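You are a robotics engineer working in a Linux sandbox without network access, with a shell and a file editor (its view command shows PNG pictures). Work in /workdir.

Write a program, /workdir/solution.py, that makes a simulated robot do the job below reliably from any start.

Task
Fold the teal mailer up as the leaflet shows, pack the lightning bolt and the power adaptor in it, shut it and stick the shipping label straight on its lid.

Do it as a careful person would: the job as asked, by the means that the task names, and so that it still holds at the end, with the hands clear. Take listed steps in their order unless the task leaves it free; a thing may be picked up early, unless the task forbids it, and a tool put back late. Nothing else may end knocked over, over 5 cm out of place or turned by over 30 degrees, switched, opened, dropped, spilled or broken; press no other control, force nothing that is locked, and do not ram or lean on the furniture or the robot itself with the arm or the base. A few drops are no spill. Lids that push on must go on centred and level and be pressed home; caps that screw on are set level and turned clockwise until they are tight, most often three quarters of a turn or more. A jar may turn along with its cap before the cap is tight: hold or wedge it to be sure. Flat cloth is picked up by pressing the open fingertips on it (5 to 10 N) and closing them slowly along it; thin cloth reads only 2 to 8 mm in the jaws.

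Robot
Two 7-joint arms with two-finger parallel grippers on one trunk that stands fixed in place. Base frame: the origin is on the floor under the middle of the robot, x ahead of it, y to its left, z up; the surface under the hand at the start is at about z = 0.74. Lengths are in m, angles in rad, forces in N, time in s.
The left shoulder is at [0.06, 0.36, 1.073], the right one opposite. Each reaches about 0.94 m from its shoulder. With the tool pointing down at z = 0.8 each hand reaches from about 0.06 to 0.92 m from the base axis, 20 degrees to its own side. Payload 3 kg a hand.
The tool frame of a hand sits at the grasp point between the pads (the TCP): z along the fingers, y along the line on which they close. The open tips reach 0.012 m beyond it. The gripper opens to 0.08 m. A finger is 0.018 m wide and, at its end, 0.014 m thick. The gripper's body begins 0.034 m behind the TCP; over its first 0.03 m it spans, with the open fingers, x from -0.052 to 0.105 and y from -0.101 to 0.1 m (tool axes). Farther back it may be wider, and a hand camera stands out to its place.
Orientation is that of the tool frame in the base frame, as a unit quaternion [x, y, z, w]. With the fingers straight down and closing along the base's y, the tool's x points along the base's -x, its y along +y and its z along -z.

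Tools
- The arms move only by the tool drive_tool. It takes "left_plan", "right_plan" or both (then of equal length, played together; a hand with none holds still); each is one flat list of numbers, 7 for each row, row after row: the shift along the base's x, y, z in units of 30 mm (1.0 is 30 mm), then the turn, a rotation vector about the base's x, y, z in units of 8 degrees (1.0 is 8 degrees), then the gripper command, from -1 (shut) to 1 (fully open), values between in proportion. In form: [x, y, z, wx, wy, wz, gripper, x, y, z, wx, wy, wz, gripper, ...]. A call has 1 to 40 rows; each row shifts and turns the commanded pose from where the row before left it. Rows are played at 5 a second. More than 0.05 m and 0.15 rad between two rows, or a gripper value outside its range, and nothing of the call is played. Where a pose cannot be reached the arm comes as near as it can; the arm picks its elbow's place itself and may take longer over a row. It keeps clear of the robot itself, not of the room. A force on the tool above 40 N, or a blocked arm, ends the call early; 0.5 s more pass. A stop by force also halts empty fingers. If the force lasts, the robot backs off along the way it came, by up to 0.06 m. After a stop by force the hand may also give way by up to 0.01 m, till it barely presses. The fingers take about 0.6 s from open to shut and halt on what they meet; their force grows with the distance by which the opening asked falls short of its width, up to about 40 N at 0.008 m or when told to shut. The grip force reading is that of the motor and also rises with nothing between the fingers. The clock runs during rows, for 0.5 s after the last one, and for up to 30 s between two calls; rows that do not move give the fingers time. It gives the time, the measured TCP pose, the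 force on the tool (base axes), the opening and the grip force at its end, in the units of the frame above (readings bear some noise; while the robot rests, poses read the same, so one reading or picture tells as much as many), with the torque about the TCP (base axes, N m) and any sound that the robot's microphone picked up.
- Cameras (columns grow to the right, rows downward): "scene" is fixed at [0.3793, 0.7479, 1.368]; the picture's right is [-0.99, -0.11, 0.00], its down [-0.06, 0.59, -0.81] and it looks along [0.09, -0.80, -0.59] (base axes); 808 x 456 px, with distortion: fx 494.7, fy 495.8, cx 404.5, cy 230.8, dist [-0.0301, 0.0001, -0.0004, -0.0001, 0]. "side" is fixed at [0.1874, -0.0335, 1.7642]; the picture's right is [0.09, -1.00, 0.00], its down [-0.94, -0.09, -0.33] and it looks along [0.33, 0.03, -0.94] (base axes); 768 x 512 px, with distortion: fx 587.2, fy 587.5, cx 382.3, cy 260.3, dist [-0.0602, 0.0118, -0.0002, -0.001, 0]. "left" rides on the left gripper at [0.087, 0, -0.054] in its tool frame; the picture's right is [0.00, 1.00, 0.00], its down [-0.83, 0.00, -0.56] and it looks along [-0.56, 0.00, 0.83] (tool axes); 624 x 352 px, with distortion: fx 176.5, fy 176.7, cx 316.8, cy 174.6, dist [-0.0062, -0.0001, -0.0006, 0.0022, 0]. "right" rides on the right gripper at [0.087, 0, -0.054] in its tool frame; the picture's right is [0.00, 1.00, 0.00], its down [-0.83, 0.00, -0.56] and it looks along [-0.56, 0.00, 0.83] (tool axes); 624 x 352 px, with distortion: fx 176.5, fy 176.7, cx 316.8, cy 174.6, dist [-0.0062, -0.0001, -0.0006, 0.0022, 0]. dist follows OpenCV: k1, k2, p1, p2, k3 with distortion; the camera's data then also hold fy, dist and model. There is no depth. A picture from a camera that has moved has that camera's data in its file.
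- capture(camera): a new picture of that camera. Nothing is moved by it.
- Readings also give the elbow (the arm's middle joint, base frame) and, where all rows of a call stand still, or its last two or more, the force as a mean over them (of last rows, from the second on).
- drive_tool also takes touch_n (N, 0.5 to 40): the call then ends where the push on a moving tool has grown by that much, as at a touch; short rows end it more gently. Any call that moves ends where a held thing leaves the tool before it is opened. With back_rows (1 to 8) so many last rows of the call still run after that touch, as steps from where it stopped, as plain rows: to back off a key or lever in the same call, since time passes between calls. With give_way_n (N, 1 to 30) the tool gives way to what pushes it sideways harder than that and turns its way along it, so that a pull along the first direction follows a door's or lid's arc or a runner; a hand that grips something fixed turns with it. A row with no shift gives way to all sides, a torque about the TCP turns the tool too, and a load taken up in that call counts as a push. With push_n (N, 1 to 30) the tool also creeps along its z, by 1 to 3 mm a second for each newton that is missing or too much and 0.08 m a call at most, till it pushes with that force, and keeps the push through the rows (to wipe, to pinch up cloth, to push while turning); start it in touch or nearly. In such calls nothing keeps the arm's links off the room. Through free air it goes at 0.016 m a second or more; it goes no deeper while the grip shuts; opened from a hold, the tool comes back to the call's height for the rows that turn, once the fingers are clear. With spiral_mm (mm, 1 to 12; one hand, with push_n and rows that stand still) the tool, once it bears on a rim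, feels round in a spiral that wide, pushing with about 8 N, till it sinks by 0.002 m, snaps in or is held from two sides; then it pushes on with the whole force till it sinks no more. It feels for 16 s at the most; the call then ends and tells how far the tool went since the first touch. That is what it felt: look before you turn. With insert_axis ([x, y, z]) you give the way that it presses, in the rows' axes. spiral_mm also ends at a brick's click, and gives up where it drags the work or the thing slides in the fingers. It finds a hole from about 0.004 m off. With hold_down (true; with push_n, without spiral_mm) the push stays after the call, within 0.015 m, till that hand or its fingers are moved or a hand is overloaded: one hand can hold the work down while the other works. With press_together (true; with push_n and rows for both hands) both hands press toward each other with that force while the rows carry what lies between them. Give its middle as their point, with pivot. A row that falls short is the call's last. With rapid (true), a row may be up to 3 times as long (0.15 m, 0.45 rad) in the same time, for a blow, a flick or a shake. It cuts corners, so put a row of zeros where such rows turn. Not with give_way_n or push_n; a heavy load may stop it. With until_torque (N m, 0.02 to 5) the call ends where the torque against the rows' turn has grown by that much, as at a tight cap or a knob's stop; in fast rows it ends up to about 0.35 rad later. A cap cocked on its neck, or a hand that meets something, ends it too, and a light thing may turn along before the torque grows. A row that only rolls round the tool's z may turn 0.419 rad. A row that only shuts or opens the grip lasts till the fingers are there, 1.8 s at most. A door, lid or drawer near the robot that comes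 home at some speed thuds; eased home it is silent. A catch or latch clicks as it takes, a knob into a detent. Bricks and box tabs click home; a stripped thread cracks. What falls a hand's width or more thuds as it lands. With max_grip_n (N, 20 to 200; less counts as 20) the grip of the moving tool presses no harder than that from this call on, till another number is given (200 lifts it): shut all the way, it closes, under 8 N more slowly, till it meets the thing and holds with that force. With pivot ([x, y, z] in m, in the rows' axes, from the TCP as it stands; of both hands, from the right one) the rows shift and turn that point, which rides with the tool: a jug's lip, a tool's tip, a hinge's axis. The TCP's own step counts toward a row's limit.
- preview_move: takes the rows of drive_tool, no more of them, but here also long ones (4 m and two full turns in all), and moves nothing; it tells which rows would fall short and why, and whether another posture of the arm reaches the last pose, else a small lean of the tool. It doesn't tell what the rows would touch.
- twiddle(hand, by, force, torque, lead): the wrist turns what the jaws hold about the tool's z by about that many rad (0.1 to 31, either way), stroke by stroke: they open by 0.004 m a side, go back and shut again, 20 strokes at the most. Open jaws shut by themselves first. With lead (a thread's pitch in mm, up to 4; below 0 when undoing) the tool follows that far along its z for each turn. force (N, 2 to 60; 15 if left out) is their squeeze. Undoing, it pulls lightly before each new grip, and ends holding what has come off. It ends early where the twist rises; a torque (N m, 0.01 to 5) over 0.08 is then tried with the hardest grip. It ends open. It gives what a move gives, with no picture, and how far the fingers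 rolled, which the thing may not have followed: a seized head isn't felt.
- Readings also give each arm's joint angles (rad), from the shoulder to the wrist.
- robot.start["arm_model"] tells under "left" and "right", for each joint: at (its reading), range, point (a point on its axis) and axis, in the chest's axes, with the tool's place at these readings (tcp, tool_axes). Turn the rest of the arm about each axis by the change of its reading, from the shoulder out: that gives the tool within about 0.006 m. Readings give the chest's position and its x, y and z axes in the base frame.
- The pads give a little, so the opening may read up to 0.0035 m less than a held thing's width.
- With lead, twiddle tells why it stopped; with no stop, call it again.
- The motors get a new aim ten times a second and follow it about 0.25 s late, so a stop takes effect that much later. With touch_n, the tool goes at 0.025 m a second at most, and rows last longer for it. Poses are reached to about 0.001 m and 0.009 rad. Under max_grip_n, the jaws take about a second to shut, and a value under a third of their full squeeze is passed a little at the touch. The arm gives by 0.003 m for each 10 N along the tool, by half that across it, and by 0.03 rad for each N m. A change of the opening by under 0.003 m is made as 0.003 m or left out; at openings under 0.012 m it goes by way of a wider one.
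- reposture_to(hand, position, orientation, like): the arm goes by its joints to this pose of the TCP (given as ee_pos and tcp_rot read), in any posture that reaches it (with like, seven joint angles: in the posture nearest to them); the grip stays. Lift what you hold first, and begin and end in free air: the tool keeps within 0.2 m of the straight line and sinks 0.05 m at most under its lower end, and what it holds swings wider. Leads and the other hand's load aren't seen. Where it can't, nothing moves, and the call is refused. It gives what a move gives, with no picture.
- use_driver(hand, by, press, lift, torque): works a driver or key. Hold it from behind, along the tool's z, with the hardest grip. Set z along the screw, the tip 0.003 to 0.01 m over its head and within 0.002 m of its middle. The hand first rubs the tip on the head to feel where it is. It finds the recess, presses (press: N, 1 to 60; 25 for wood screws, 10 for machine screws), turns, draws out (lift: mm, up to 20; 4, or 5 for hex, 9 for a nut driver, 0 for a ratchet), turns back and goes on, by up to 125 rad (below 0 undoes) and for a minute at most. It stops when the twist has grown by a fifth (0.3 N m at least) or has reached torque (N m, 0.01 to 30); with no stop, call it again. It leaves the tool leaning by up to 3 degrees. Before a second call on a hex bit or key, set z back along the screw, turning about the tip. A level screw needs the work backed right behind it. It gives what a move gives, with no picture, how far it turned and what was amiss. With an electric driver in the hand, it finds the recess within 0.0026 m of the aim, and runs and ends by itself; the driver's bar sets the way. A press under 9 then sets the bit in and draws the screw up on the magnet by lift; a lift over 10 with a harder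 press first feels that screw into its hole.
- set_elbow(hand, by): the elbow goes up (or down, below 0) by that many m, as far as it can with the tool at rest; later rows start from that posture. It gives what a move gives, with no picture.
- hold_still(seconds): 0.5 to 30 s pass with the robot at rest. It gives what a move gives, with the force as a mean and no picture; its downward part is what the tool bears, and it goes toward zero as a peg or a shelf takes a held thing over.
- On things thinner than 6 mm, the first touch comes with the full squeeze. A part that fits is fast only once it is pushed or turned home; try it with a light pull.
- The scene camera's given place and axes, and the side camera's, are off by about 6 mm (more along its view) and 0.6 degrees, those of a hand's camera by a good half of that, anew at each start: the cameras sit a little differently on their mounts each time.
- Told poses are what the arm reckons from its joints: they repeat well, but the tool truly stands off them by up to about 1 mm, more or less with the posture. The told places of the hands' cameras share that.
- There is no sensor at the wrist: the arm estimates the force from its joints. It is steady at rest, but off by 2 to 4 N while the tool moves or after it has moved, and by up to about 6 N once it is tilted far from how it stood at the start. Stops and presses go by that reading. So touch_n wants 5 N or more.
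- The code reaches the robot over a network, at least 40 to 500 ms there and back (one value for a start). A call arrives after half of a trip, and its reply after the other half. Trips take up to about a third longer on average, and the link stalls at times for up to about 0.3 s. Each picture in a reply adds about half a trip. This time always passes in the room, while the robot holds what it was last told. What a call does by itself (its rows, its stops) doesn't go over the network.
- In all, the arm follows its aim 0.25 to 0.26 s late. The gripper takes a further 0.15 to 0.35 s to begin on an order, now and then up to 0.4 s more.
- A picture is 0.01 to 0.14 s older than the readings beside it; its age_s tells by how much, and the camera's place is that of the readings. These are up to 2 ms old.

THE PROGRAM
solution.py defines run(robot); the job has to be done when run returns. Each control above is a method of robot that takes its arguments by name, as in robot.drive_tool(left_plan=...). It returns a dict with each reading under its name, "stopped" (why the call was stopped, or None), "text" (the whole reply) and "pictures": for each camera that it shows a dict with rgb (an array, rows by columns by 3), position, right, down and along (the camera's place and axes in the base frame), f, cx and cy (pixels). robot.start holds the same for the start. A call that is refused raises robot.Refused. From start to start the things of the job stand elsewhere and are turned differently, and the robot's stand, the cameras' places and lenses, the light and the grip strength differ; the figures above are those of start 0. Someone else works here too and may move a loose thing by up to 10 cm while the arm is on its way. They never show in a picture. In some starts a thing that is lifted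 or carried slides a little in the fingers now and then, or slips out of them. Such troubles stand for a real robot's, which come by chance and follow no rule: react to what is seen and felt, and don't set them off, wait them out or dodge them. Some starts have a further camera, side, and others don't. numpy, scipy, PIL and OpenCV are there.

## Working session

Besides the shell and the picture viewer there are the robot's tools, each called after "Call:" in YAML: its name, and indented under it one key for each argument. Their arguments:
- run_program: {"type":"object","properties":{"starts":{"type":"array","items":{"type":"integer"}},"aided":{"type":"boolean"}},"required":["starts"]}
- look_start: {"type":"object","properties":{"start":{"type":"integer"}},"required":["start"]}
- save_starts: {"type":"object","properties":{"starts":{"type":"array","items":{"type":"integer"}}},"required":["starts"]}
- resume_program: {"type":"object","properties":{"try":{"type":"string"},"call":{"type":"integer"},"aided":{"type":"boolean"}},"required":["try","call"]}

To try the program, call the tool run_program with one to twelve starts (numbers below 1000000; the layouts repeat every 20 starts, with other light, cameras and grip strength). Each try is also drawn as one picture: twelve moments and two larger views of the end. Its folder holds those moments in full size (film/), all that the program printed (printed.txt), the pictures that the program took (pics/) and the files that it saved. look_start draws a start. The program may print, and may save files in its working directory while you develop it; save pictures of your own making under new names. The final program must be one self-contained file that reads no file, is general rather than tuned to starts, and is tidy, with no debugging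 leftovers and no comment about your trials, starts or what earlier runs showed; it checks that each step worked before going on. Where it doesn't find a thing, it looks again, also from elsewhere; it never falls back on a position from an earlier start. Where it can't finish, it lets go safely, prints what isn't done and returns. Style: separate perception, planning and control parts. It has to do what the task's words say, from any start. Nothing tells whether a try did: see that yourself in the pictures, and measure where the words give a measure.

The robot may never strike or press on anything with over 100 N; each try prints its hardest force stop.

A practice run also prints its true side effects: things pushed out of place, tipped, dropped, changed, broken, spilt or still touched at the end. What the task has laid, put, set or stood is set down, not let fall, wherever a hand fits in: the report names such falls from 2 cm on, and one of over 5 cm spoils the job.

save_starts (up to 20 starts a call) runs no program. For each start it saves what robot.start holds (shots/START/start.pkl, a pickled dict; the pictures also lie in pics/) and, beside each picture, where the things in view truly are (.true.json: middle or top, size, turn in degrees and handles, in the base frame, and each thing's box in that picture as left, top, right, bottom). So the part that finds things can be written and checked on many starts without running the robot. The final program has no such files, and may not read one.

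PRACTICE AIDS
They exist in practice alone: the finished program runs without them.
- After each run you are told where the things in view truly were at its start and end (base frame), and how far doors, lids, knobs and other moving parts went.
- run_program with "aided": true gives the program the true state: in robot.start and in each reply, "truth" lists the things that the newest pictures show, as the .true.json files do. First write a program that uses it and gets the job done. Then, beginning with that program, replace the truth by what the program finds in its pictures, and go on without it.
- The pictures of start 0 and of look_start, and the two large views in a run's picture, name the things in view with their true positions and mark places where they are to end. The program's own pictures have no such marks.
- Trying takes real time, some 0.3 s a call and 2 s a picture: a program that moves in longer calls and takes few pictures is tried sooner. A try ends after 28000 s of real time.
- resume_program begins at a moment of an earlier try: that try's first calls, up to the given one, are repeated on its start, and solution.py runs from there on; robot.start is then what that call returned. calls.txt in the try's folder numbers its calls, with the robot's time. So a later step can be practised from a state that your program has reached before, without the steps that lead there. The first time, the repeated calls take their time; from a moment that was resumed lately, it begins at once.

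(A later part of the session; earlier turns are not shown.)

```bash
cd /workdir; cat src/plan.py
```

```text
# ======================================================================================
# Planning: the poses of each step, in the frame of the thing that is worked on.
# A frame's side names the hand on its +x side.
# ======================================================================================

CARRY = 260.0     # how high the sheet's floor hangs while its back crease is begun
SLOPE = -16.0     # how that floor slopes
HANGING = 34.0    # the front crease's angle under the sheet's weight
HELD = 85.0       # the front wall's angle in the hand that holds the box by it
STANDING = 89.0   # the back wall's angle once the sides hold it
NAIL = np.array([-HALF_FINGER, 0, TIP])   # the edge of the shut fingertips, away from the camera

# Rectangles (x0, x1, y0, y1) that the card and the hands need, lower than the goods are tall or than the feeder is.
SHEET = [(-227, 227, -58, 58), (-141, 141, -120, 120), (-135, 135, 120, 222), (-78, 78, 222, 285)]
FRONT_LOW = [(-95, 95, -200, -110)]
FRONT_TALL = [(-75, 130, -170, -90), (5, 50, -245, -90), (-65, 105, -205, -90)]
FLAPS = [(-230, 230, -85, 60), (-150, 150, -160, 200)]
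LEFT_LOW = [(-345, 230, -125, 135)]
RIGHT_LOW = [(-200, 345, -125, 135)]
RIGHT_TALL = [(-400, 400, -40, 20), (-330, 330, -125, 120), (-275, 275, -200, 220)]
BOX_TALL = [(-140, 140, -120, 120)]
INSIDE = [(-75, 75, -48, 48)]

Sites = namedtuple("Sites", "laying left right home")


def watch(side, over, out=185.0, height=330.0, lean=22.0):
    """Beside a point on the table, with the camera looking down and across."""
    return Place((*over[:2], TABLE), -90, side).pose((out, 0, height), 0, (lean, 0), 0, tip=(0, 0, 0))


def lookout(side, number=0):
    """High over the table, with the camera looking down and ahead."""
    x, y = ((390, 230), (520, 400), (580, 160))[number]
    return Pose(np.array([x, -side * y, TABLE + 350]), attitude(180), 0.0)


def aside(side, of):
    return Pose(np.array([420.0, of[1] - side * 480.0, TABLE + 340]), attitude(-side * 90), 0.0)


# ---- room to work

def grid(place, rectangles, pitch=15.0):
    """Points that cover rectangles of a frame."""
    def span(low, high):
        return np.linspace(low, high, 2 + int((high - low) / pitch))

    return place.point([(x, y, 0) for x0, x1, y0, y1 in rectangles for x in span(x0, x1) for y in span(y0, y1)])


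def outskirts(item, margin):
    x, y = np.array(item.size) / 2 + margin
    return -x, x, -y, y


def footprint(item, place, margin=0.0):
    return grid(place, [outskirts(item, margin)], 10.0)


def gap(points, zones):
    """The least distance from points to zones, each a frame and its rectangles."""
    return min(np.hypot(x - np.clip(x, x0, x1), y - np.clip(y, y0, y1)).min()
               for place, rectangles in zones for x, y in [place.local(points)[:, :2].T] for x0, x1, y0, y1 in rectangles)


def choose_sites(edge, label):
    """Where to work on the mailer: square to the robot, on the table, and just clear of the feeder."""
    def clear(x, rectangles):
        places = [Place((x, 10 + y, TABLE), -90) for y in sorted(range(-250, 290, 10), key=abs)]
        return max(places, key=lambda place: min(gap(feeder, [(place, rectangles)]), 12))

    feeder, x = grid(label, FEEDER), max(475, edge + 75)
    return Sites(clear(min(x, edge + 215), FLAPS), clear(x, FLAPS), clear(x, RIGHT_TALL), clear(x, BOX_TALL))


def room_for_front(sheet, label, edge):
    """The nearest place for the flat sheet at which a hand has room to get at its front edge."""
    def rearmost(place):
        return grid(place, SHEET, 60)[:, 0].max()

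    feeder = grid(label, FEEDER)
    for shift in sorted(((x, y, 0) for x in range(-60, 41, 10) for y in range(-200, 201, 10)), key=np.linalg.norm):
        place = Place(sheet.origin + shift, sheet.yaw)
        on_table = place.origin[0] >= min(sheet.origin[0], edge + 200) and rearmost(place) <= max(edge + 465, rearmost(sheet))
        if on_table and gap(feeder, [(place, FRONT_TALL + SHEET * any(shift))]) > 8:
            return place
    return sheet


def busy_zones(sites, sheet):
    """Where the goods must not lie."""
    return [(sheet, FRONT_LOW + SHEET), (sites.laying, FLAPS), (sites.left, LEFT_LOW), (sites.right, RIGHT_LOW)]


def waiting_places(item, zones, box):
    """Places for an item outside the zones, each with the points that have to be bare table; the roomiest and nearest first."""
    spots = sorted(((x, y, TABLE) for x in range(340, 800, 20) for y in range(100, 600, 20)),
                   key=lambda spot: np.linalg.norm(spot - box.point((-300, 170, 0))))
    places = [Place(spot, yaw) for spot in spots if gap(np.array([spot]), zones) > 25 for yaw in (0, -45, -90, 45)]
    for margin in (30, 20, 11):
        yield from ((place, footprint(item, place, margin)) for place in places if gap(footprint(item, place), zones) > margin - 5)


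# ---- the front and back walls

def sheet_hold(frame, z, pull=0.0):
    """One open finger on the sheet's floor."""
    lean = toward(100, 24)
    return frame.pose((0, 24 - pull, z), 100, lean, 40, corner(100, lean, -UP))


def edge_push(frame, y, z):
    """The shut fingertips against the front wall's free edge."""
    return frame.pose((28, y, z), -90, tip=NAIL)


def behind_front(frame, edge, angle):
    """The shut fingertips behind the front wall, whose free edge lay at y = `edge` and which now stands at `angle`.

    At low angles they rise faster than that edge does, or it would jam against them."""
    back = np.interp(angle, (50, 100), (0, 15))
    below = np.interp(angle, (20, 55, 90), (16, 7, 10))
    slope = max(angle, 90 - back)
    y = edge + WALL * (1 - cos(angle)) + below * cos(slope) - MID * sin(angle)
    return frame.pose((28, y, MID + WALL * sin(angle) - below * sin(slope)), -90, (0, -back), tip=NAIL)


def wall_pinch(frame, grasp, angle, width, radius=48.0):
    """The jaws astride the front wall, which stands at `angle`. A grasp is a place along the wall and a heading."""
    point = (grasp[0], -HALF_DEPTH - radius * cos(angle), MID + radius * sin(angle))
    return frame.pose(point, grasp[1], (0, angle - 90), width, tip=(0, 0, 0))


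def carry_path(start, grasp, angle, end):
    """Lifts the sheet by its front wall and swings it round to hang in the frame `end`."""
    first, last = wall_pinch(start, grasp, angle, 0), wall_pinch(end, grasp, HANGING, 0)
    turn = wrap(end.yaw - start.yaw)
    path = [first, shifted(first, 60 * UP)]
    for t in np.linspace(0, 1, 2 + int(abs(turn) / 10)):
        frame = Place(start.origin, start.yaw + turn * t, start.side)
        rot = wall_pinch(frame, grasp, angle + (HANGING - SLOPE - angle) * t, 0).rot
        path.append(Pose(np.array([*(first.pos + (last.pos - first.pos) * t)[:2], TABLE + 340 - 20 * t]), rot, 0.0))
    return path + [last]


def wing_pinch(frame, angle, width, out=0.0):
    """The jaws on a lid wing from the side, with the back crease at `angle`."""
    point = on_panel({"back": angle}, "lid", 116 + out, 193)
    return frame.pose(point, 270 + angle, (90, 0), width, tip=(0, 0, 0))


def flap_hold(frame, z):
    """Both open fingers on a side flap."""
    return frame.pose((203, 0, z), 0, width=80)


def rear(frame, x, y, z, lean):
    return frame.pose((x, y, z), 90, (0, lean))


def wall_push(frame, way, angle, radius=48.0):
    """The shut fingertips on the outside of the back (way 1) or front (way -1) wall, which stands at `angle`."""
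    lean = np.interp(angle, (90, 130), (30, 15)) if way > 0 else 0.0
    off = MID + HALF_FINGER * abs(sin(angle + lean))
    y = HALF_DEPTH + radius * cos(angle) + off * sin(angle)
    return frame.pose((30, way * y, MID + radius * sin(angle) - off * cos(angle)), way * 90, (0, way * lean))


# ---- the ears and the side walls

def wall_hold(frame, width, roll=0.0, edge=141.0):
    """The jaws astride the front wall near its -x end, with the box tipped by `roll` about the line x = -edge."""
    edge = np.array([-edge, 0, 0])
    point = np.array([-64, -HALF_DEPTH - 52 * cos(HELD), MID + 52 * sin(HELD)])
    tipped = spin([0, -roll, 0])
    rot = tipped @ spin([90 - HELD, 0, 0]) @ attitude(180, (-26, 0))
    return frame.pose(edge + tipped @ (point - edge), *heading_and_lean(rot), width, tip=(0, 0, 0))


def ear_push(frame, way, angle, heading, lean, wall, reach=40.0, z=38.0):
    """One open finger on the outside of the back (way 1) or front (way -1) ear, which stands at `angle`."""
    outward = np.array([sin(angle), way * cos(angle), 0])
    along = np.array([cos(angle), -way * sin(angle), 0])
    hinge = np.array([EAR_X, way * (HALF_DEPTH + z * cos(wall)), z])
    facing = np.clip(-4 * outward @ attitude(heading, lean), -1, 1)
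    tip = np.array([facing[0] * HALF_FINGER, way * (80 + FINGER) / 2 + facing[1] * FINGER / 2, TIP])
    return frame.pose(hinge + reach * along + MID * outward, heading, lean, 80, tip)


def back_ear_push(frame, angle, fixed):
    """The hand rolls and leans to get past the lid's wing. The ear pulls its wall in and then out, unless that is `fixed`."""
    keys = np.array([(0, -18, 37, -14, 84, 43), (15, -25, 36, -20, 90, 43), (30, -55, 26, -28, 93, 43),
                     (50, -75, 20, -30, 94, 43), (70, -90, 12, -29, 92, 43), (90, -100, 8, -26, 84, 42),
                     (115, -102, 2, -19, 74, 33), (150, -102, 0, -10, 64, 35)])
    heading, lean_x, lean_y, wall, reach = (np.interp(angle, keys[:, 0], column) for column in keys.T[1:])
    if not fixed:
        return ear_push(frame, 1, angle, heading, (lean_x, lean_y), wall, reach, z=36.0)
    lean_y = min(lean_y, -25) if angle > 50 else lean_y
    return ear_push(frame, 1, angle, heading, (lean_x, lean_y), 88, min(reach, 40), np.interp(angle, (50, 90), (36, 41)))


def back_ear_pinch(frame, wall, width, lift=0.0):
    point = on_panel({"back": wall, "right back ear": 90}, "right back ear", EAR_X + 40, HALF_DEPTH + 44)
    return frame.pose(point + lift * UP, -90, (0, 70 - wall), width, tip=(0, 0, 0))


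def ramp(frame, x, z, heading, lean):
    """The shut fingers as a ramp under the side flap."""
    return frame.pose((x, -8, z), heading, (lean, 0), 0, corner(heading, (lean, 0), (-1, 0, 0)))


def astride(frame, x, z, lean, width):
    """The jaws astride the side wall, placed by the end of the outer finger's pad."""
    return frame.pose((x, np.interp(lean, (8, 26), (4, -8)), z), -90, (lean, 0), width, (0, -width / 2, TIP))


def side_extremes(frame, fixed):
    """The poses of a side's making that ask the most of the arm."""
    return [*(ear_push(frame, -1, angle, 0, (0, 0), HELD) for angle in (-18, 146)),
            *(back_ear_push(frame, angle, fixed) for angle in (0, 30, 70, 150)),
            ramp(frame, 190, 48, 0, 35), ramp(frame, 97, 99, -90, 30), astride(frame, 133, 38, 35, 60), astride(frame, 97, 24.5, 0, 15)]


# ---- the goods

def item_grasp(item, place, z, width):
    return place.pose((0, 0, z), item.heading, toward(item.heading, 6), width)


def over_item(item, place, z, width):
    """Higher up, the hand keeps farther ahead of things near its shoulder, or the elbow would fold shut."""
    return shifted(item_grasp(item, place, z, width), (max(0, 400 - place.origin[0]) * max(0, z - 30) / 90, 0, 0))


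def handy(item, place):
    """An item looks the same turned half round; this is the way that suits the left wrist."""
    return place if abs(wrap(place.yaw + item.heading - 130)) <= 90 else Place(place.origin, place.yaw + 180)


# ---- the lid

def lid_angles(lid, **more):
    """The crease angles of a box whose lid stands at `lid` to the floor."""
    return {"back": STANDING, "lid": lid - STANDING, **{name.replace("_", " "): angle for name, angle in more.items()}}


def rim_press(frame, above, out=0.0):
    """One open finger on the front wall's top edge, toward its -x end."""
    return frame.pose((-50 - out, -HALF_DEPTH - 1, TOP_Z + above), 180, width=80, tip=(0, (80 + FINGER) / 2, TIP))


def tuck_pinch(frame, tuck, width, out=0.0, lid=92.0):
    """The jaws on the tuck flap from the side."""
    point = on_panel(lid_angles(lid, tuck=tuck), "tuck", 66 + out, LID_END + 45)
    rot = spin([lid - 90 + tuck, 0, 0]) @ attitude(180, (np.interp(tuck, (70, 110), (80, 87)), 0))
    return frame.pose(point, *heading_and_lean(rot), width, tip=(0, 0, 0))


def wing_grasp(frame, wing, heading, width, back_off=0.0, lid=90.0):
    """The tip of the outer finger's pad on the outside of a lid wing."""
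    point = on_panel(lid_angles(lid, right_wing=wing), "right wing", WING_X + 33, 187, -MID - back_off)
    return frame.pose(point, heading, toward(heading, 45), width, (-HALF_FINGER, -max(width, CARD) / 2, TIP))


def wing_cage(frame, x, front, gap=0.0):
    """From the side: one finger `gap` behind the lid, the other with its tip at `x`, and `front` before the lid."""
    width = front + MID + gap
    return frame.pose(on_panel(lid_angles(93), "lid", x, 194, front), 180, (80, 0), width, (0, -width / 2, TIP))


def corner_grasp(frame, stage, off=0.0):
    """From above, the jaws across the crease between lid and tuck flap. The stages fold both until the flap is in."""
    keys = np.array([(92, 67, 12, 45), (105, 69, 24, 44), (118, 72, 42, 42), (128, 80, 56, 40), (132, 90, 63, 40),
                     (135, 100, 68, 40), (140, 113, 72, 40), (148, 114, 72, 39), (157, 114, 72, 37)])
    lid, tuck, on_lid, on_tuck = (np.interp(stage, range(len(keys)), column) for column in keys.T)
    angles = lid_angles(lid, tuck=tuck)
    back = on_panel(angles, "lid", 0, LID_END - on_lid, -MID - off)
    front = on_panel(angles, "tuck", 0, LID_END + on_tuck, -MID - off)
    chord = front - back
    return frame.pose((back + front) / 2, 0, (0, np.degrees(np.arctan2(chord[2], -chord[1]))), np.linalg.norm(chord))


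def lid_push(frame, lid, lean, width):
    """The hind finger on the lid, with the other one ahead of it in the air."""
    point = on_panel(lid_angles(lid), "lid", 0, LID_END - 72, -MID)
    return frame.pose(point, 0, (0, lean), width, (0, -width / 2, TIP))


# ---- the label

def label_pinch(frame, y, z, width, heading):
    """From the label's -y end, sloping down, with the fingertips at y and z."""
    return frame.pose((0, y, z), heading, (0, -50), width)


def label_path(feeder, spot, heading):
    """In turn: the ways to the label, off its backing, over the lid, down onto that, and off the label."""
    def path(frame, width, *points):
        return [label_pinch(frame, y, z, width, heading) for y, z in points]

    return (path(feeder, 54, (-10, 210), (-30, 130), (-60, 42), (-26, 12)),
            path(feeder, 0, (-20, 28), (-8, 53), (0, 78), (0, 110)),
            path(spot, 0, (-8, 110), (-8, 62)),
            path(spot, 0, (-8, 54), (-12, 48), (-19, 36), (-24, 24), (-26, 17)),
            path(spot, 10, (-24, 21), (-44, 21), (-64, 25), (-70, 60)))


def label_dab(frame, x, y, z):
    """The shut fingertips on the label, with the wrist leaning out of the other hand's way."""
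    return frame.pose((x, y, z), 90, (0, 24), 0, NAIL * (-1, 1, 1))


# ---- the arms' postures

ELBOW_OUT = np.array([-1.3, 1.35, 1.9, 2.4, -1.0, 1.3, -0.5])    # leaves room between the arms
ELBOW_UP = np.array([0.5, 0.2, 0.2, 2.3, 0.0, 0.8, -0.8])
ELBOW_WIDE = np.array([-0.9, 1.0, 2.0, 2.8, -1.7, 1.5, 0.5])     # lets the tool lean toward the trunk, close to it


class Reach:
    """One arm's kinematics, to choose a posture from which it can follow a path."""

    def __init__(self, start, hand):
        model = start["arm_model"][hand]
        chest = np.array(start["chest position"]) * 1000
        self.hand = hand
        self.at = np.array(model["at"])
        self.low, self.high = np.array(model["range"]).T
        self.points = np.array(model["point"]) * 1000 + chest
        self.axes = np.array(model["axis"]) / np.linalg.norm(model["axis"], axis=1, keepdims=True)
        self.tcp = np.array(model["tcp"]) * 1000 + chest
        self.tool = np.array(model["tool_axes"]).T

    def forward(self, joints):
        """The tool's place and axes, each joint's place, and the Jacobian."""
        rot, shift, points, axes = np.eye(3), np.zeros(3), [], []
        for point, axis, angle in zip(self.points, self.axes, np.degrees(joints - self.at)):
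            points.append(rot @ point + shift)
            axes.append(rot @ axis)
            turn = spin(axis * angle)
            rot, shift = rot @ turn, rot @ (point - turn @ point) + shift
        pos = rot @ self.tcp + shift
        return pos, rot @ self.tool, np.array(points), np.hstack([np.cross(axes, (pos - points) / 300), axes]).T

    def solve(self, pose, joints):
        """The joints nearest to the given ones that reach a pose, and their ease: below 0 if they miss it."""
        for _ in range(25):
            pos, rot, _, jacobian = self.forward(joints)
            error = np.r_[(pose.pos - pos) / 300, Rotation.from_matrix(pose.rot @ rot.T).as_rotvec()]
            if np.abs(error).max() < 2e-3:
                room = np.clip(np.minimum(joints - self.low, self.high - joints) / 0.4, 0, 1)
                return joints, np.linalg.svd(jacobian * room, compute_uv=False)[-1]
            change = jacobian.T @ np.linalg.solve(jacobian @ jacobian.T + 1e-3 * np.eye(6), error)
            joints = np.clip(joints + change / max(1, np.abs(change).max() / 0.3), self.low, self.high)
        return joints, -np.abs(error).max()

    def unfolded(self, pose, joints):
        """A pose and its joints, moved out from the shoulder if the elbow is nearly folded shut there."""
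        outward = (pose.pos - self.points[0]) * (1, 1, 0)
        for _ in range(8):
            if joints[3] > 2.7:
                pose = shifted(pose, outward * 15 / np.linalg.norm(outward))
                joints = self.solve(pose, joints)[0]
        return pose, joints

    def swivel(self, joints):
        """How far the elbow stands out from straight up, round the line from shoulder to wrist."""
        points = self.forward(joints)[2]
        line = (points[4] - points[0]) / np.linalg.norm(points[4] - points[0])
        up, elbow = UP - line * line[2], points[3] - points[0]
        return np.degrees(np.arctan2(SIDE[self.hand] * elbow @ np.cross(line, up), elbow @ up))

    def follow(self, path, joints):
        """The joints at a path's end, and the least ease on the way. An elbow turned in or down counts against it."""
        least = np.inf
        for pose in stepped(self.hand, path, 50.0, 12.0):
            joints, ease = self.solve(pose, joints)
            least = min(least, ease - 0.01 * max(0, abs(self.swivel(joints) - 45) - 65))
            if least < -0.05:
                break
        return joints, least

    def postures(self, path, present, swivel=75.0):
        """Ratings and joints at a path's first pose, the best for following that path first."""
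        scattered = np.random.default_rng(0).uniform(self.low, self.high, (60, 7)) * (0.8, 0.8, 0.8, 0, 0.8, 0.6, 0.8)
        rated = []
        for seed in (present, ELBOW_OUT, ELBOW_UP, ELBOW_WIDE, *(scattered + (0, 0, 0, 2.3, 0, 0, 0))):
            joints, ease = self.solve(path[0], seed)
            if ease > 0.05 and all(np.abs(joints - other).max() > 0.25 for _, other in rated):
                rating = min(self.follow(path, joints)[1], 0.2) - 0.001 * abs(self.swivel(joints) - swivel)
                rated.append((rating + 0.03 * (seed is present), joints))
        return sorted(rated, key=lambda pair: -pair[0])
```

```bash
cd /workdir; cat src/geo.py src/card.py src/dev.py; cat tools/rv.py tools/ed.py
```

```text
import re
import time
from collections import namedtuple
from contextlib import contextmanager

import cv2
import numpy as np
from scipy.ndimage import map_coordinates
from scipy.spatial.transform import Rotation

# ======================================================================================
# Geometry. Lengths are in mm and angles in degrees; only the Arms class speaks metres.
# ======================================================================================

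TIP = 12.2          # fingertips, beyond the TCP
HALF_FINGER = 8.7   # half a finger's width
FINGER = 14.0       # a finger's thickness at its end
UP = np.array([0.0, 0.0, 1.0])
HAND = {1: "right", -1: "left"}
SIDE = {"right": 1, "left": -1}
MIDDLE_HEADING = {"left": 125.0, "right": -125.0}   # the middle of each wrist's roll

Pose = namedtuple("Pose", "pos rot width")


def sin(angle):
    return np.sin(np.radians(angle))


def cos(angle):
    return np.cos(np.radians(angle))


def wrap(angle, middle=0.0):
    return (angle - middle + 180.0) % 360.0 - 180.0 + middle


def toward(heading, amount=1.0):
    return np.array([cos(heading), sin(heading)]) * amount


def spin(vector):
    """The rotation matrix of a rotation vector given in degrees."""
    return cv2.Rodrigues(np.radians(np.asarray(vector, float)))[0]


def attitude(heading, lean=(0.0, 0.0)):
    """The tool pointing down with its camera toward `heading`, then its wrist leant toward +x and +y."""
    upright = np.array([[cos(heading), sin(heading), 0], [sin(heading), -cos(heading), 0], [0, 0, -1]])
    return spin([-lean[1], lean[0], 0]) @ upright


def heading_and_lean(rot):
    """The inverse of attitude()."""
    wrist = -rot[:, 2]
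    flat = np.hypot(wrist[0], wrist[1])
    lean = wrist[:2] / max(flat, 1e-9) * np.degrees(np.arctan2(flat, wrist[2]))
    upright = spin([lean[1], -lean[0], 0]) @ rot
    return np.degrees(np.arctan2(upright[1, 0], upright[0, 0])), lean


def corner(heading, lean, direction, width=0.0):
    """The corner of the fingertips (tool axes) that stands out farthest in a direction."""
    signs = np.sign(np.round(np.asarray(direction, float) @ attitude(heading, lean), 6))
    return np.array([signs[0] * HALF_FINGER, signs[1] * (width / 2 + FINGER), TIP])


class Place:
    """A frame on the table. With side -1 its x is mirrored, so that one plan serves either hand."""

    def __init__(self, origin, yaw, side=1, pitch=0.0, roll=0.0):
        self.origin = np.array(origin, float)
        self.yaw, self.side, self.pitch, self.roll = float(yaw), side, pitch, roll
        self.axes = Rotation.from_euler("ZXY", [yaw, pitch, roll], degrees=True).as_matrix() @ np.diag([side, 1.0, 1.0])

    def mirrored(self, side):
        return Place(self.origin, self.yaw, side, self.pitch, self.roll)

    def point(self, local):
        return self.origin + np.asarray(local, float) @ self.axes.T

    def local(self, point):
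        return (np.asarray(point, float) - self.origin) @ self.axes

    def pose(self, point, heading, lean=(0.0, 0.0), width=0.0, tip=(0.0, 0.0, TIP)):
        """The pose that puts the tool's point `tip` (tool axes) at `point`."""
        rot = attitude(heading, lean)
        pos = np.asarray(point, float) - rot @ np.asarray(tip, float)
        return Pose(self.point(pos), self.axes @ rot @ np.diag([1.0, self.side, 1.0]), width)


def shifted(pose, by, width=None):
    return Pose(pose.pos + np.asarray(by, float), pose.rot, pose.width if width is None else width)


def opened(pose, width):
    return pose._replace(width=width)


def backed(pose, by):
    """A pose drawn back along its tool."""
    return shifted(pose, -by * pose.rot[:, 2])


def raised(pose, height):
    """A pose lifted to at least a height."""
    return shifted(pose, max(0.0, height - pose.pos[2]) * UP)


def between(hand, start, end, step, turn):
    """Poses from start to end, rolling the wrist the way that its range allows."""
    (h0, lean0), (h1, lean1) = heading_and_lean(start.rot), heading_and_lean(end.rot)
    h0, h1 = wrap(h0, MIDDLE_HEADING[hand]), wrap(h1, MIDDLE_HEADING[hand])
    if abs(wrap(h1 - h0)) < 20:
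        h1 = h0 + wrap(h1 - h0)
    angle = np.hypot(h1 - h0, np.linalg.norm(lean1 - lean0))
    count = max(1, int(np.ceil(max(np.linalg.norm(end.pos - start.pos) / step, angle / turn) - 1e-6)))
    return [Pose(start.pos + (end.pos - start.pos) * t,
                 attitude(h0 + (h1 - h0) * t, lean0 + (lean1 - lean0) * t),
                 start.width + (end.width - start.width) * t)
            for t in np.arange(1, count + 1) / count]


def stepped(hand, path, step, turn):
    """A path cut into short steps. A number in the path sets the step length from there on."""
    poses = [path[0]]
    for item in path[1:]:
        if isinstance(item, Pose):
            poses += between(hand, poses[-1], item, step, turn)
        else:
            step = item
    return poses


# ======================================================================================
# The mailer. Its frame: the middle of its floor, y toward the lid, z up from the table.
# ======================================================================================

TABLE = 740.0
CARD = 3.0
MID = CARD / 2
HALF_DEPTH = 56.3     # front and back creases
EAR_X = 90.0
SIDE_X = 93.2
WALL = 63.1           # every wall's height, crease to crease
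TOP_Z = MID + WALL
LID_END = 229.1       # the crease between lid and tuck flap
WING_X = 82.0

Panel = namedtuple("Panel", "parent hinge outward outline")


def both_ways(half):
    return half + [(-x, y) for x, y in reversed(half)]


def flat_panels():
    panels = {
        "floor": Panel(None, None, None, both_ways([(93.2, -56.3), (93.2, 56.3)])),
        "front": Panel("floor", (0, -56.3), (0, -1), both_ways([(90, -56.3), (90, -119.3), (10.5, -119.3), (6, -110)])),
        "back": Panel("floor", (0, 56.3), (0, 1), both_ways([(90, 56.3), (90, 119.4)])),
        "lid": Panel("back", (0, 119.4), (0, 1), both_ways([(82, 119.4), (82, 229.1)])),
        "tuck": Panel("lid", (0, 229.1), (0, 1), both_ways([(77.5, 229.1), (76, 266), (71, 279), (59, 285)])),
    }
    ear = [(90, 59), (141.3, 60), (141.3, 101.5), (116, 115), (90, 117)]
    for side, name in HAND.items():
        def add(part, parent, hinge, outline):
            panels[f"{name} {part}"] = Panel(parent, (side * hinge, 0), (side, 0), [(side * x, y) for x, y in outline])

        add("front ear", "front", EAR_X, [(x, -y) for x, y in ear])
        add("back ear", "back", EAR_X, ear)
        add("wing", "lid", WING_X, [(82, 121), (97, 125), (112, 136), (125, 152), (135.2, 169), (135.2, 203), (82, 222)])
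        add("outer", "floor", SIDE_X, [(93.2, -57.5), (156.3, -57.5), (156.3, 57.5), (93.2, 57.5)])
        add("top", f"{name} outer", 156.3, [(156.3, -54), (163, -54), (163, 54), (156.3, 54)])
        add("inner", f"{name} top", 163, [(163, -53.5), (222.7, -50.7), (222.7, 50.7), (163, 53.5)])
    return panels


PANELS = flat_panels()


def fold(angles):
    """For each panel, the rotation and shift that take it from the flat sheet to the given crease angles."""
    placed = {"floor": (np.eye(3), np.zeros(3))}
    for name, panel in PANELS.items():
        if panel.parent:
            rot, shift = placed[panel.parent]
            hinge = np.array([*panel.hinge, MID])
            own = spin(np.array([panel.outward[1], -panel.outward[0], 0]) * angles.get(name, 0.0))
            placed[name] = rot @ own, rot @ (hinge - own @ hinge) + shift
    return placed


def on_panel(angles, name, x, y, off=0.0):
    """Where a point of the flat sheet, `off` above its middle plane, lies once folded."""
    rot, shift = fold(angles)[name]
    return rot @ np.array([x, y, MID + off]) + shift



# The other things. An item is gripped at `heading`, and goes to `spot` in the box, turned by `turn`.
Item = namedtuple("Item", "name size heading width grip_z spot turn")
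BOLT = Item("lightning bolt", (120.0, 50.0), -153.0, 38.0, 6.0, (-20.0, 2.0), 45.0)
ADAPTOR = Item("power adaptor", (66.0, 38.0), 180.0, 38.0, 10.0, (40.0, -5.0), 90.0)
ITEMS = (BOLT, ADAPTOR)
LABEL = "shipping label"
MAILER = "teal mailer"
FEEDER = [(-60, 60, -20.5, 97.5), (-30, 30, -45, 0)]   # its body and the label's free end, in the label's frame
FEEDER_HEIGHT = 75.0



np.set_printoptions(precision=1, suppress=True, linewidth=250)
import pickle, time, traceback
NAMES={'front wall':'front','back wall':'back','lid':'lid','tuck flap':'tuck'}
for _s in('left','right'): NAMES.update({f'{_s} front ear':f'{_s} front ear',f'{_s} back ear':f'{_s} back ear',f'{_s} outer wall':f'{_s} outer',f'{_s} wall top':f'{_s} top',f'{_s} inner wall':f'{_s} inner',f'{_s} lid wing':f'{_s} wing'})
TRUTH={}; LOG=[]; FITS=[]
def take(r):
    for t in r.get('truth',[]): TRUTH[t['name'].replace('teal mailer ','')]=t
def true_angles(): return {v:TRUTH[k]['now'] for k,v in NAMES.items() if k in TRUTH}
def short(A): return ' '.join(f"{''.join(w[0] for w in n.split())}={v:.0f}" for n,v in sorted(A.items()) if abs(v)>1.5 and n in PANELS and not(n.endswith(('top','inner','outer','ear')) and abs(v-90)<4))
def dbg(job,name,*hands,est=None):
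    name=str(name); a=job.arms; B=job.box if 'yaw' in job.mailer else Place([0,0,0],0); out=f"{a.reply['clock']:.0f} #{len(LOG)} {name}:"
    for h in hands:
        p=a.measured(h); out+=f" {h[0]}{B.local(p.pos)} w{p.width:.1f} F{a.force(h)@B.axes} J{a.joints(h)}"
    m=TRUTH.get('teal mailer')
    if m and hands and not est: out+=f" box{B.local(np.array(m['centre'])*1000).round()} {m['yaw']:.0f}/{m['tilt']}"
    out+=''.join(' <'+l[:40]+'>' for l in a.reply['text'].split('\n') if 'heard' in l)
    if est:
        n,s=est; t=TRUTH.get(n); FITS.append((len(LOG),name,n,dict(s),dict(TRUTH))); out+=f" sup {s['support']:.2f}"
        if 'yaw' in s:
            out+=f" at({s['x']:.0f},{s['y']:.0f},{s['yaw']:.0f})"
            if t:
                d=wrap(s['yaw']-t['yaw']); d=d if n==MAILER else (d+90)%180-90
                out+=f" err({s['x']-t['centre'][0]*1000:.1f},{s['y']-t['centre'][1]*1000:.1f},{d:.1f})"
            if n==MAILER: out+=' EST '+short(s)+' TRUE'
    if hands and not est or est and est[0]==MAILER: out+=' '+short(true_angles())
    open('dbg.txt','a').write(out+'\n')
    if name.startswith('===='): STATES.append((len(LOG)-1,name,{k:v for k,v in vars(job).items() if k not in('arms','eyes','troubles')},job.eyes.mounts)); STATES[-1]=pickle.dumps(plain(STATES[-1]))
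STATES=[]
def plain(x):
    if isinstance(x,Place): return ('Place',list(map(float,x.origin)),x.yaw)
    if isinstance(x,Item): return x.name
    if isinstance(x,dict): return {k:plain(v) for k,v in x.items()}
    if isinstance(x,(list,tuple,set,np.ndarray)): return [plain(v) for v in x]
    return round(float(x),3) if isinstance(x,(float,np.floating)) else x
class Spy:
    def __init__(s,robot): s.robot=robot; LOG.append(('start',{},{x:v for x,v in robot.start.items() if x not in('pictures','truth')})); take(robot.start)
    def __getattr__(s,n):
        f=getattr(s.robot,n)
        if not callable(f) or n in('Refused',): return f
        def g(**k):
            t=time.time(); r=f(**k); take(r); LOG.append((n,k,{'real':time.time()-t,**{x:v for x,v in r.items() if x not in('pictures','truth')}})); return r
        return g
def restore(job,S):
    _,_,V,M=S; P=lambda p:Place(p[1],p[2])
    job.mailer=V['mailer']; job.places={k:P(p) for k,p in V['places'].items()}; job.packed={i for i in ITEMS if i.name in V['packed']}; job.locked=set(V['locked'])
    job.labelled=V['labelled']; job.edge=V['edge']; job.sites=Sites(*map(P,V['sites']))
    for h in SIDE: job.eyes.mounts[h][:]=M[h]
def run(robot):
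    job=Job(Spy(robot))
    try:
        steps=job.steps()
        if RESUME: restore(job,RESUME); steps=steps[[s.name for s in steps].index(RESUME[1][5:-2]):]
        for step in steps[:COUNT]:
            if not job.perform(step): print('NOT DONE',step.name); dbg(job,'NOT DONE '+step.name); break
        dbg(job,'end','left','right')
    except Exception: print("CRASH"); dbg(job,"CRASH "+traceback.format_exc()[-400:])
    finally:
        pickle.dump(LOG,open('log.pkl','wb')); pickle.dump((FITS,STATES,job.eyes.mounts),open('fits.pkl','wb'))
import sys,pickle,glob,json
from PIL import Image
sys.path.insert(0,'/workdir/tools')
from lk import sheet
for f in('geo','card','see','plan'): exec(open(f'/workdir/src/{f}.py').read())
np.set_printoptions(precision=1,suppress=True,linewidth=200)
src=open('/workdir/tools/vis.py').read(); exec(src[src.index('NAMES='):src.index('def calib')])
class Run:
    def __init__(s,name):
        s.d=sorted(glob.glob('/workdir/runs/'+name+'*'))[0]; s.log=pickle.load(open(s.d+'/log.pkl','rb')); s.fits,st,s.M=pickle.load(open(s.d+'/fits.pkl','rb')); s.states=[pickle.loads(x) for x in st]
        s.caps=[i for i,l in enumerate(s.log) if l[0]=='capture']; s.files=sorted(f for f in glob.glob(s.d+'/pics/*.png') if not f.split('/')[-1].startswith('000'))
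    def view(s,i):
        f=s.files[s.caps.index(i)]; p=json.load(open(f[:-3]+'json')); p['rgb']=np.array(Image.open(f).convert('RGB')); return View(p,s.M[s.log[i][1]['camera']])
    def before(s,n,k=2): return [s.view(i) for i in [c for c in s.caps if c<n][-k:]]
def img(v): return np.clip(v.rgb,0,255).astype(np.uint8)
import re
def sub(f,a,b,n=1):
    p=f'/workdir/src/{f}.py'; s=open(p).read()
    assert s.count(a)>=1,(f,a); assert n==0 or s.count(a)==n,(f,a,s.count(a))
    open(p,'w').write(s.replace(a,b))
def cut(f,a,b,new):
    p=f'/workdir/src/{f}.py'; s=open(p).read(); assert s.count(a)==1,(f,a,s.count(a)); i=s.index(a); j=s.index(b,i) if b else len(s)
    open(p,'w').write(s[:i]+new+s[j:])
```

```bash
cd /workdir; cat src/see.py; sed -n 283,306p src/job.py
```

```text
# ======================================================================================
# Perception: models of the things are fitted to the outlines in the hands' pictures.
# A thing's state is a dict of x, y, z, yaw, pitch and roll, and for the mailer its creases.
# ======================================================================================

WOOD = np.array([170.0, 140.0, 102.0])   # every picture is balanced so that the table has this colour
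ON_TABLE = {"x": 30.0, "y": 30.0, "yaw": 10.0}   # how far a thing on the table may be off a guess


def excess(a, b):
    return (a - b) / (a + b + 20)


# For each colour, the test that its pixels pass and a level that falls at its edges.
COLOURS = {
    "teal": lambda r, g, b: (excess(g, r) > 0.12, g - r),
    "yellow": lambda r, g, b: ((excess(g, b) > 0.33) & (excess(g, r) > -0.14), g - 1.5 * b),
    "grey": lambda r, g, b: ((abs(r - b) < 0.08 * (r + b) + 14) & (abs(g - r) < 0.06 * (g + r) + 9), -g),
    "white": lambda r, g, b: ((b > 165) & (r > 165), b),
    "wood": lambda r, g, b: ((abs(excess(r, g) - 0.09) < 0.05) & (abs(excess(r, b) - 0.24) < 0.08) & (r > 70), r - b),
}


def place_of(state):
    return Place((state["x"], state["y"], state["z"]), state["yaw"], 1, state.get("pitch", 0.0), state.get("roll", 0.0))


def state_of(place):
    return dict(zip("xyz", place.origin), yaw=place.yaw, pitch=place.pitch, roll=place.roll)


def signed_area(polygon):
    x, y = np.asarray(polygon, float).T[:2]
    return (x @ np.roll(y, -1) - y @ np.roll(x, -1)) / 2


def level_face(outline, z):
    """An outline at a height, anticlockwise from above."""
    face = np.array([(x, y, z) for x, y in outline], float)
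    return face if signed_area(face) > 0 else face[::-1]


def prism(outline, low, high):
    top, foot = level_face(outline, high), level_face(outline, low)
    return [top] + [np.array([top[i], top[i - 1], foot[i - 1], foot[i]]) for i in range(len(top))]


def rectangle(x0, x1, y0, y1):
    return [(x0, y0), (x1, y0), (x1, y1), (x0, y1)]


class Shape:
    """Faces of one colour, each anticlockwise from outside. A mailer's faces ride on its panels."""

    def __init__(self, colour, faces, panels=None):
        self.colour, self.faces, self.panels = colour, faces, panels
        self.rings = np.split(np.arange(sum(map(len, faces))), np.cumsum([len(face) for face in faces])[:-1])

    def corners(self, state):
        faces = self.faces
        if self.panels:
            placed = fold(state)
            faces = [face @ placed[name][0].T + placed[name][1] for name, face in zip(self.panels, faces)]
        return place_of(state).point(np.vstack(faces))


def bolt_faces():
    """Two zigzags of tube, each the other turned half round."""
    faces, line = [], np.array([(-55.0, -6.0), (0.5, 19.5), (4.0, 6.2), (50.0, 12.6)])
    for a, b in [*zip(line, line[1:]), *zip(-line, -line[1:])]:
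        across = np.array([a[1] - b[1], b[0] - a[0]]) * 2.8 / np.linalg.norm(b - a)
        faces += prism([a - across, b - across, b + across, a + across], 5.0, 16.0)
    return faces


SHAPES = {
    MAILER: Shape("teal", [level_face(panel.outline, z)[::way] for z, way in ((CARD, 1), (0, -1)) for panel in PANELS.values()],
                  2 * list(PANELS)),
    BOLT.name: Shape("yellow", bolt_faces()),
    ADAPTOR.name: Shape("grey", prism(both_ways([(30, -18.8), (32.7, -16), (32.7, 16), (30, 18.8)]), 1.3, 20.7)),
    LABEL: Shape("white", [level_face(rectangle(-30, 30, -45, 45), 0.0)]),
    "feeder": Shape("grey", prism(rectangle(*FEEDER[0]), -FEEDER_HEIGHT, 0.0)),
}


class View:
    """One picture. `mount` is how far its camera sits off its told place: a shift and a turn in its own axes."""

    def __init__(self, picture, mount):
        self.mount = mount
        self.position = np.array(picture["position"]) * 1000
        self.axes = np.array([picture["right"], picture["down"], picture["along"]])
        self.focal = np.array([picture["f"], picture.get("fy", picture["f"])])
        self.centre = np.array([picture["cx"], picture["cy"]])
        self.distortion = np.array(picture.get("dist", [0.0] * 5), float)
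        rgb = np.asarray(picture["rgb"], np.float32)
        r, g, b = rgb.transpose(2, 0, 1)
        wood = (r > 90) & (0.72 * r < g) & (g < 0.92 * r) & (0.48 * r < b) & (b < 0.72 * r)
        self.rgb = rgb * (WOOD / np.median(rgb[wood], axis=0)).astype(np.float32) if wood.sum() > 2000 else rgb
        self.size = np.array(r.shape[::-1])
        self.layers = {}

    def layer(self, colour):
        """The pixels of a colour, with specks and print closed, and its level."""
        if colour not in self.layers:
            mask, level = COLOURS[colour](*self.rgb.transpose(2, 0, 1))
            self.layers[colour] = cv2.morphologyEx(mask.astype(np.float32), cv2.MORPH_CLOSE, np.ones((3, 3))), level
        return self.layers[colour]

    def mounted(self):
        return self.position + self.mount[:3] @ self.axes, spin(self.mount[3:]) @ self.axes

    def project(self, points):
        position, axes = self.mounted()
        seen = (points - position) @ axes.T
        x, y = (seen[:, :2] / np.maximum(seen[:, 2:], 5.0)).T
        k1, k2, p1, p2, k3 = self.distortion
        r = x * x + y * y
        near = np.minimum(r, 6.0)
        swell, fade = 1 + near * (k1 + near * (k2 + near * k3)), near / np.maximum(r, 1e-9)
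        bent = np.c_[x * swell + fade * (2 * p1 * x * y + p2 * (r + 2 * x * x)),
                     y * swell + fade * (p1 * (r + 2 * y * y) + 2 * p2 * x * y)]
        return bent * self.focal + self.centre

    def ground(self, pixels, z):
        """Where the rays through pixels meet the level z; far off for those that never do."""
        position, axes = self.mounted()
        flat = cv2.undistortPoints(((pixels - self.centre) / self.focal)[:, None], np.eye(3), self.distortion)[:, 0]
        rays = np.c_[flat, np.ones(len(flat))] @ axes
        return position + rays * ((z - position[2]) / np.minimum(rays[:, 2:], -1e-3))

    def shows(self, colour, points):
        return sample(self.layer(colour)[0], self.project(points)) > 0.5

    def silhouette(self, shape, corners):
        """The pixels that a shape covers, and those of its faces that are turned to the camera."""
        pixels, cover = self.project(corners), np.zeros(self.size[::-1], np.uint8)
        rings = [ring for ring in shape.rings if signed_area(pixels[ring]) < 0]
        for ring in rings:
            cv2.fillPoly(cover, [np.round(pixels[ring] * 16).astype(np.int32)], 1, shift=4)
        return cover, rings


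def sample(image, pixels):
    """An image's values at an array of pixel positions; zero outside it."""
    return map_coordinates(image, np.moveaxis(pixels[..., ::-1], -1, 0), order=1)


class Outline:
    """Points along a shape's outline in one view, each with the nearest edge of its colour across that outline."""

    def __init__(self, view, shape, corners, reach):
        self.view = view
        cover, rings = view.silhouette(shape, corners)
        sides = np.array([(a, b) for ring in rings for a, b in zip(ring, np.roll(ring, -1))], int).reshape(-1, 2)
        pixels = view.project(corners)
        counts = np.clip(np.linalg.norm(pixels[sides[:, 0]] - pixels[sides[:, 1]], axis=1) / 3, 1, 30).astype(int)
        self.ends = np.repeat(sides, counts, axis=0)
        self.parts = np.array([(i + 0.5) / count for count in counts for i in range(count)])[:, None]
        points = self.points(corners)
        along = self.points(corners, 0.01) - points
        normals = np.c_[-along[:, 1], along[:, 0]] / (np.linalg.norm(along, axis=1, keepdims=True) + 1e-9)
        cover = cover.astype(np.float32)
        keep = (sample(cover, points + 2.5 * normals) < 0.3) & (sample(cover, points - normals) > 0.5)
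        keep &= ((points > 4) & (points < view.size - 5)).all(axis=1)
        self.ends, self.parts, self.normals, points = self.ends[keep], self.parts[keep], normals[keep], points[keep]

        steps = np.arange(-reach - 3, reach + 3.1, 0.5)
        mask, level = (sample(image, points[:, None] + steps[:, None] * self.normals[:, None]) for image in view.layer(shape.colour))
        leaving = (mask[:, 3:-9] - mask[:, 9:-3]) * (1 - 0.5 * (steps[6:-6] / reach) ** 2)
        window = leaving.argmax(axis=1)[:, None] + np.arange(1, 11)
        fall = np.maximum(np.take_along_axis(level[:, :-1] - level[:, 1:], window, axis=1), 0) ** 2 + 1e-6
        self.edges = points + self.normals * ((steps[window] + 0.25) * fall).sum(axis=1, keepdims=True) / fall.sum(axis=1, keepdims=True)
        self.found = leaving.max(axis=1) > 0.3

    def points(self, corners, further=0.0):
        start, end = corners[self.ends[:, 0]], corners[self.ends[:, 1]]
        return self.view.project(start + (end - start) * (self.parts + further))

    def misses(self, corners):
        """How many pixels each point lies off its edge."""
        return ((self.points(corners) - self.edges) * self.normals).sum(axis=1)[self.found]


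def overlap(shape, state, views):
    """How many more of the pixels that a shape covers have its colour than have not."""
    corners = shape.corners(state)
    return sum((2 * view.layer(shape.colour)[0][view.silhouette(shape, corners)[0] > 0] - 1).sum() for view in views)


def search(shape, state, spreads, views):
    """A rough fit: changes one value at a time, by ever smaller steps, while the overlap grows."""
    best = overlap(shape, state, views)
    for scale in (1.0, 0.5, 0.25, 0.12):
        for _ in range(6):
            before = best
            for name, spread in spreads.items():
                for way in (scale, -scale):
                    trial = {**state, name: state.get(name, 0.0) + way * spread}
                    score = overlap(shape, trial, views)
                    if score > best:
                        best, state = score, trial
            if best == before:
                break
    return state


def refine(shape, state, spreads, views, mounts=()):
    """A fine fit to the edges, which also adjusts the given cameras' mounts.

    `spreads` tells which values are free and how far they may be off. The result's "support"
    is the share of the outline that lies on an edge."""
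    state = {**dict.fromkeys(spreads, 0.0), **state}
    knobs = [(state, name, spread, state[name]) for name, spread in spreads.items()]
    knobs += [(mount, i, spread, 0.0) for mount in mounts for i, spread in enumerate([3.0] * 3 + [0.3] * 3)]

    def misses():
        corners = shape.corners(state)
        return np.concatenate([outline.misses(corners) for outline in outlines])

    for reach, tolerance in ((8, 4.0), (5, 2.0), (3, 1.0), (3, 0.6), (3, 0.6)):
        outlines = [Outline(view, shape, shape.corners(state), reach) for view in views]
        miss, slopes = misses(), []
        for values, key, spread, _ in knobs:
            values[key] += 0.01 * spread
            slopes.append((misses() - miss) / 0.01)
            values[key] -= 0.01 * spread
        slopes, change = np.array(slopes).T, np.zeros(len(knobs))
        strayed = np.array([(values[key] - first) / spread for values, key, spread, first in knobs])
        for _ in range(4):
            weighted = slopes.T / (1 + ((miss + slopes @ change) / tolerance) ** 2) ** 2 * 0.3
            change = -np.linalg.solve(weighted @ slopes + np.eye(len(knobs)), weighted @ miss + strayed)
        for (values, key, spread, _), amount in zip(knobs, change):
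            values[key] += amount * spread
    state["support"] = (abs(misses()) < 1.2).sum() / max(20, sum(len(outline.found) for outline in outlines))
    return state


def best_fit(shape, guesses, spreads, views):
    """The best fit near any of the guessed states."""
    starts = [*guesses, *(search(shape, guess, spreads, views) for guess in guesses)]
    return max((refine(shape, start, spreads, views) for start in starts), key=lambda fit: overlap(shape, fit, views))


def discover(shape, state, views):
    """Looks for a thing at every patch of its colour and about its size that lies within the arms' reach."""
    def middle(mask):
        return view.ground(np.argwhere(mask)[::3, ::-1], state["z"])[:, :2].mean(axis=0)

    def centred(yaw):
        guess = {**state, "x": centre[0], "y": centre[1], "yaw": yaw}
        for _ in range(2):
            cover = view.silhouette(shape, shape.corners(guess))[0]
            if cover.any():
                guess.update(zip("xy", (guess["x"], guess["y"]) + centre - middle(cover)))
        return guess

    fits, tried = [{**state, "support": 0.0}], []
    for view in views:
        _, labels, stats, _ = cv2.connectedComponentsWithStats(view.layer(shape.colour)[0].astype(np.uint8))
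        for label in np.flatnonzero(stats[1:, cv2.CC_STAT_AREA] > 25) + 1:
            centre = middle(labels == label)
            if not (100 < centre[0] < 1000 and abs(centre[1]) < 750) or any(np.linalg.norm(centre - old) < 10 for old in tried):
                continue
            if 0.25 < stats[label, cv2.CC_STAT_AREA] / (1 + view.silhouette(shape, shape.corners(centred(0)))[0].sum()) < 2.5:
                tried.append(centre)
                turns = sorted(map(centred, range(-180, 180, 15)), key=lambda turn: -overlap(shape, turn, views))
                fits += [refine(shape, search(shape, turn, ON_TABLE, views), ON_TABLE, views) for turn in turns[:3]]
    return max(fits, key=lambda fit: fit["support"])


def toward_feeder(label, views):
    """The label's state, turned half round if need be so that its +y end lies on the feeder."""
    return max((label, {**label, "yaw": label["yaw"] + 180}), key=lambda state: overlap(SHAPES["feeder"], state, views))


def bare(points, views):
    """Which points of the table show nothing but table in some view."""
    return np.any([view.shows("wood", points) for view in views], axis=0)


def table_edge(views):
    """The x of the table's near edge."""
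    xs = np.arange(100.0, 650.0, 2.0)
    lines = [bare(np.c_[xs, np.full((len(xs), 2), (y, TABLE))], views) for y in range(-400, 401, 40)]
    return float(np.percentile([xs[np.argmax(np.convolve(line, np.ones(6), "valid"))] for line in lines], 25))


class Eyes:
    """The hands' cameras."""

    def __init__(self, robot):
        self.robot = robot
        self.mounts = {hand: np.zeros(6) for hand in SIDE}

    def views(self, *hands):
        self.robot.hold_still(seconds=0.5)
        return [View(self.robot.capture(camera=hand)["pictures"][hand], self.mounts[hand]) for hand in hands or SIDE]

    def calibrate(self, sheet, views):
        """Finds how the cameras sit on their mounts, from views of the flat sheet. Returns the sheet's state."""
        for mount in self.mounts.values():
            mount[:] = 0
        for _ in range(2):
            sheet = refine(SHAPES[MAILER], sheet, ON_TABLE, views, self.mounts.values())
        return sheet

        arms.go(carrier, 12.0, backed(arms.told[carrier], 60), 45.0, wall_pinch(site, grasp, 88, 60, 220))
        dbg(self, 'laid', carrier, bender)

    def overfold_walls(self):
        """Bends the back and front walls far inward and dwells there, so that they spring back to about upright."""
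        arms, frame, other = self.arms, self.box, self.box.mirrored(-1)
        pusher, holder = "right", "left"
        clear = HALF_DEPTH + 229 * cos(min(self.crease("back"), 80)) + 65

        def push(way):
            arms.go(pusher, *[wall_push(frame, way, angle) for angle in range(90, 141, 5)],
                    2.0, wall_push(frame, way, 145), wall_push(frame, way, 148.5), step=12)
            arms.wait(3)
            dbg(self, 'over', 'left', 'right')
            arms.go(pusher, *[wall_push(frame, way, angle) for angle in range(140, 89, -10)])

        arms.go_both({holder: [flap_hold(other, 150)], pusher: [rear(frame, 190, clear, 260, 0)]})
        self.confirm()
        arms.go(holder, flap_hold(other, 8), 2.0, flap_hold(other, CARD + 1))
        arms.hold_down(holder)
        arms.go(pusher, rear(frame, 50, clear, 150, 0), rear(frame, 40, clear - 15, 80, 5), rear(frame, 30, 170, 55, 18),
                12.0, rear(frame, 30, 110, 50, 28), rear(frame, 30, 80, 50, 30))
        push(1)
        arms.go(pusher, rear(frame, 30, 115, 55, 25), rear(frame, 30, 165, 110, 0), rear(frame, 60, 160, 270, 0),
```

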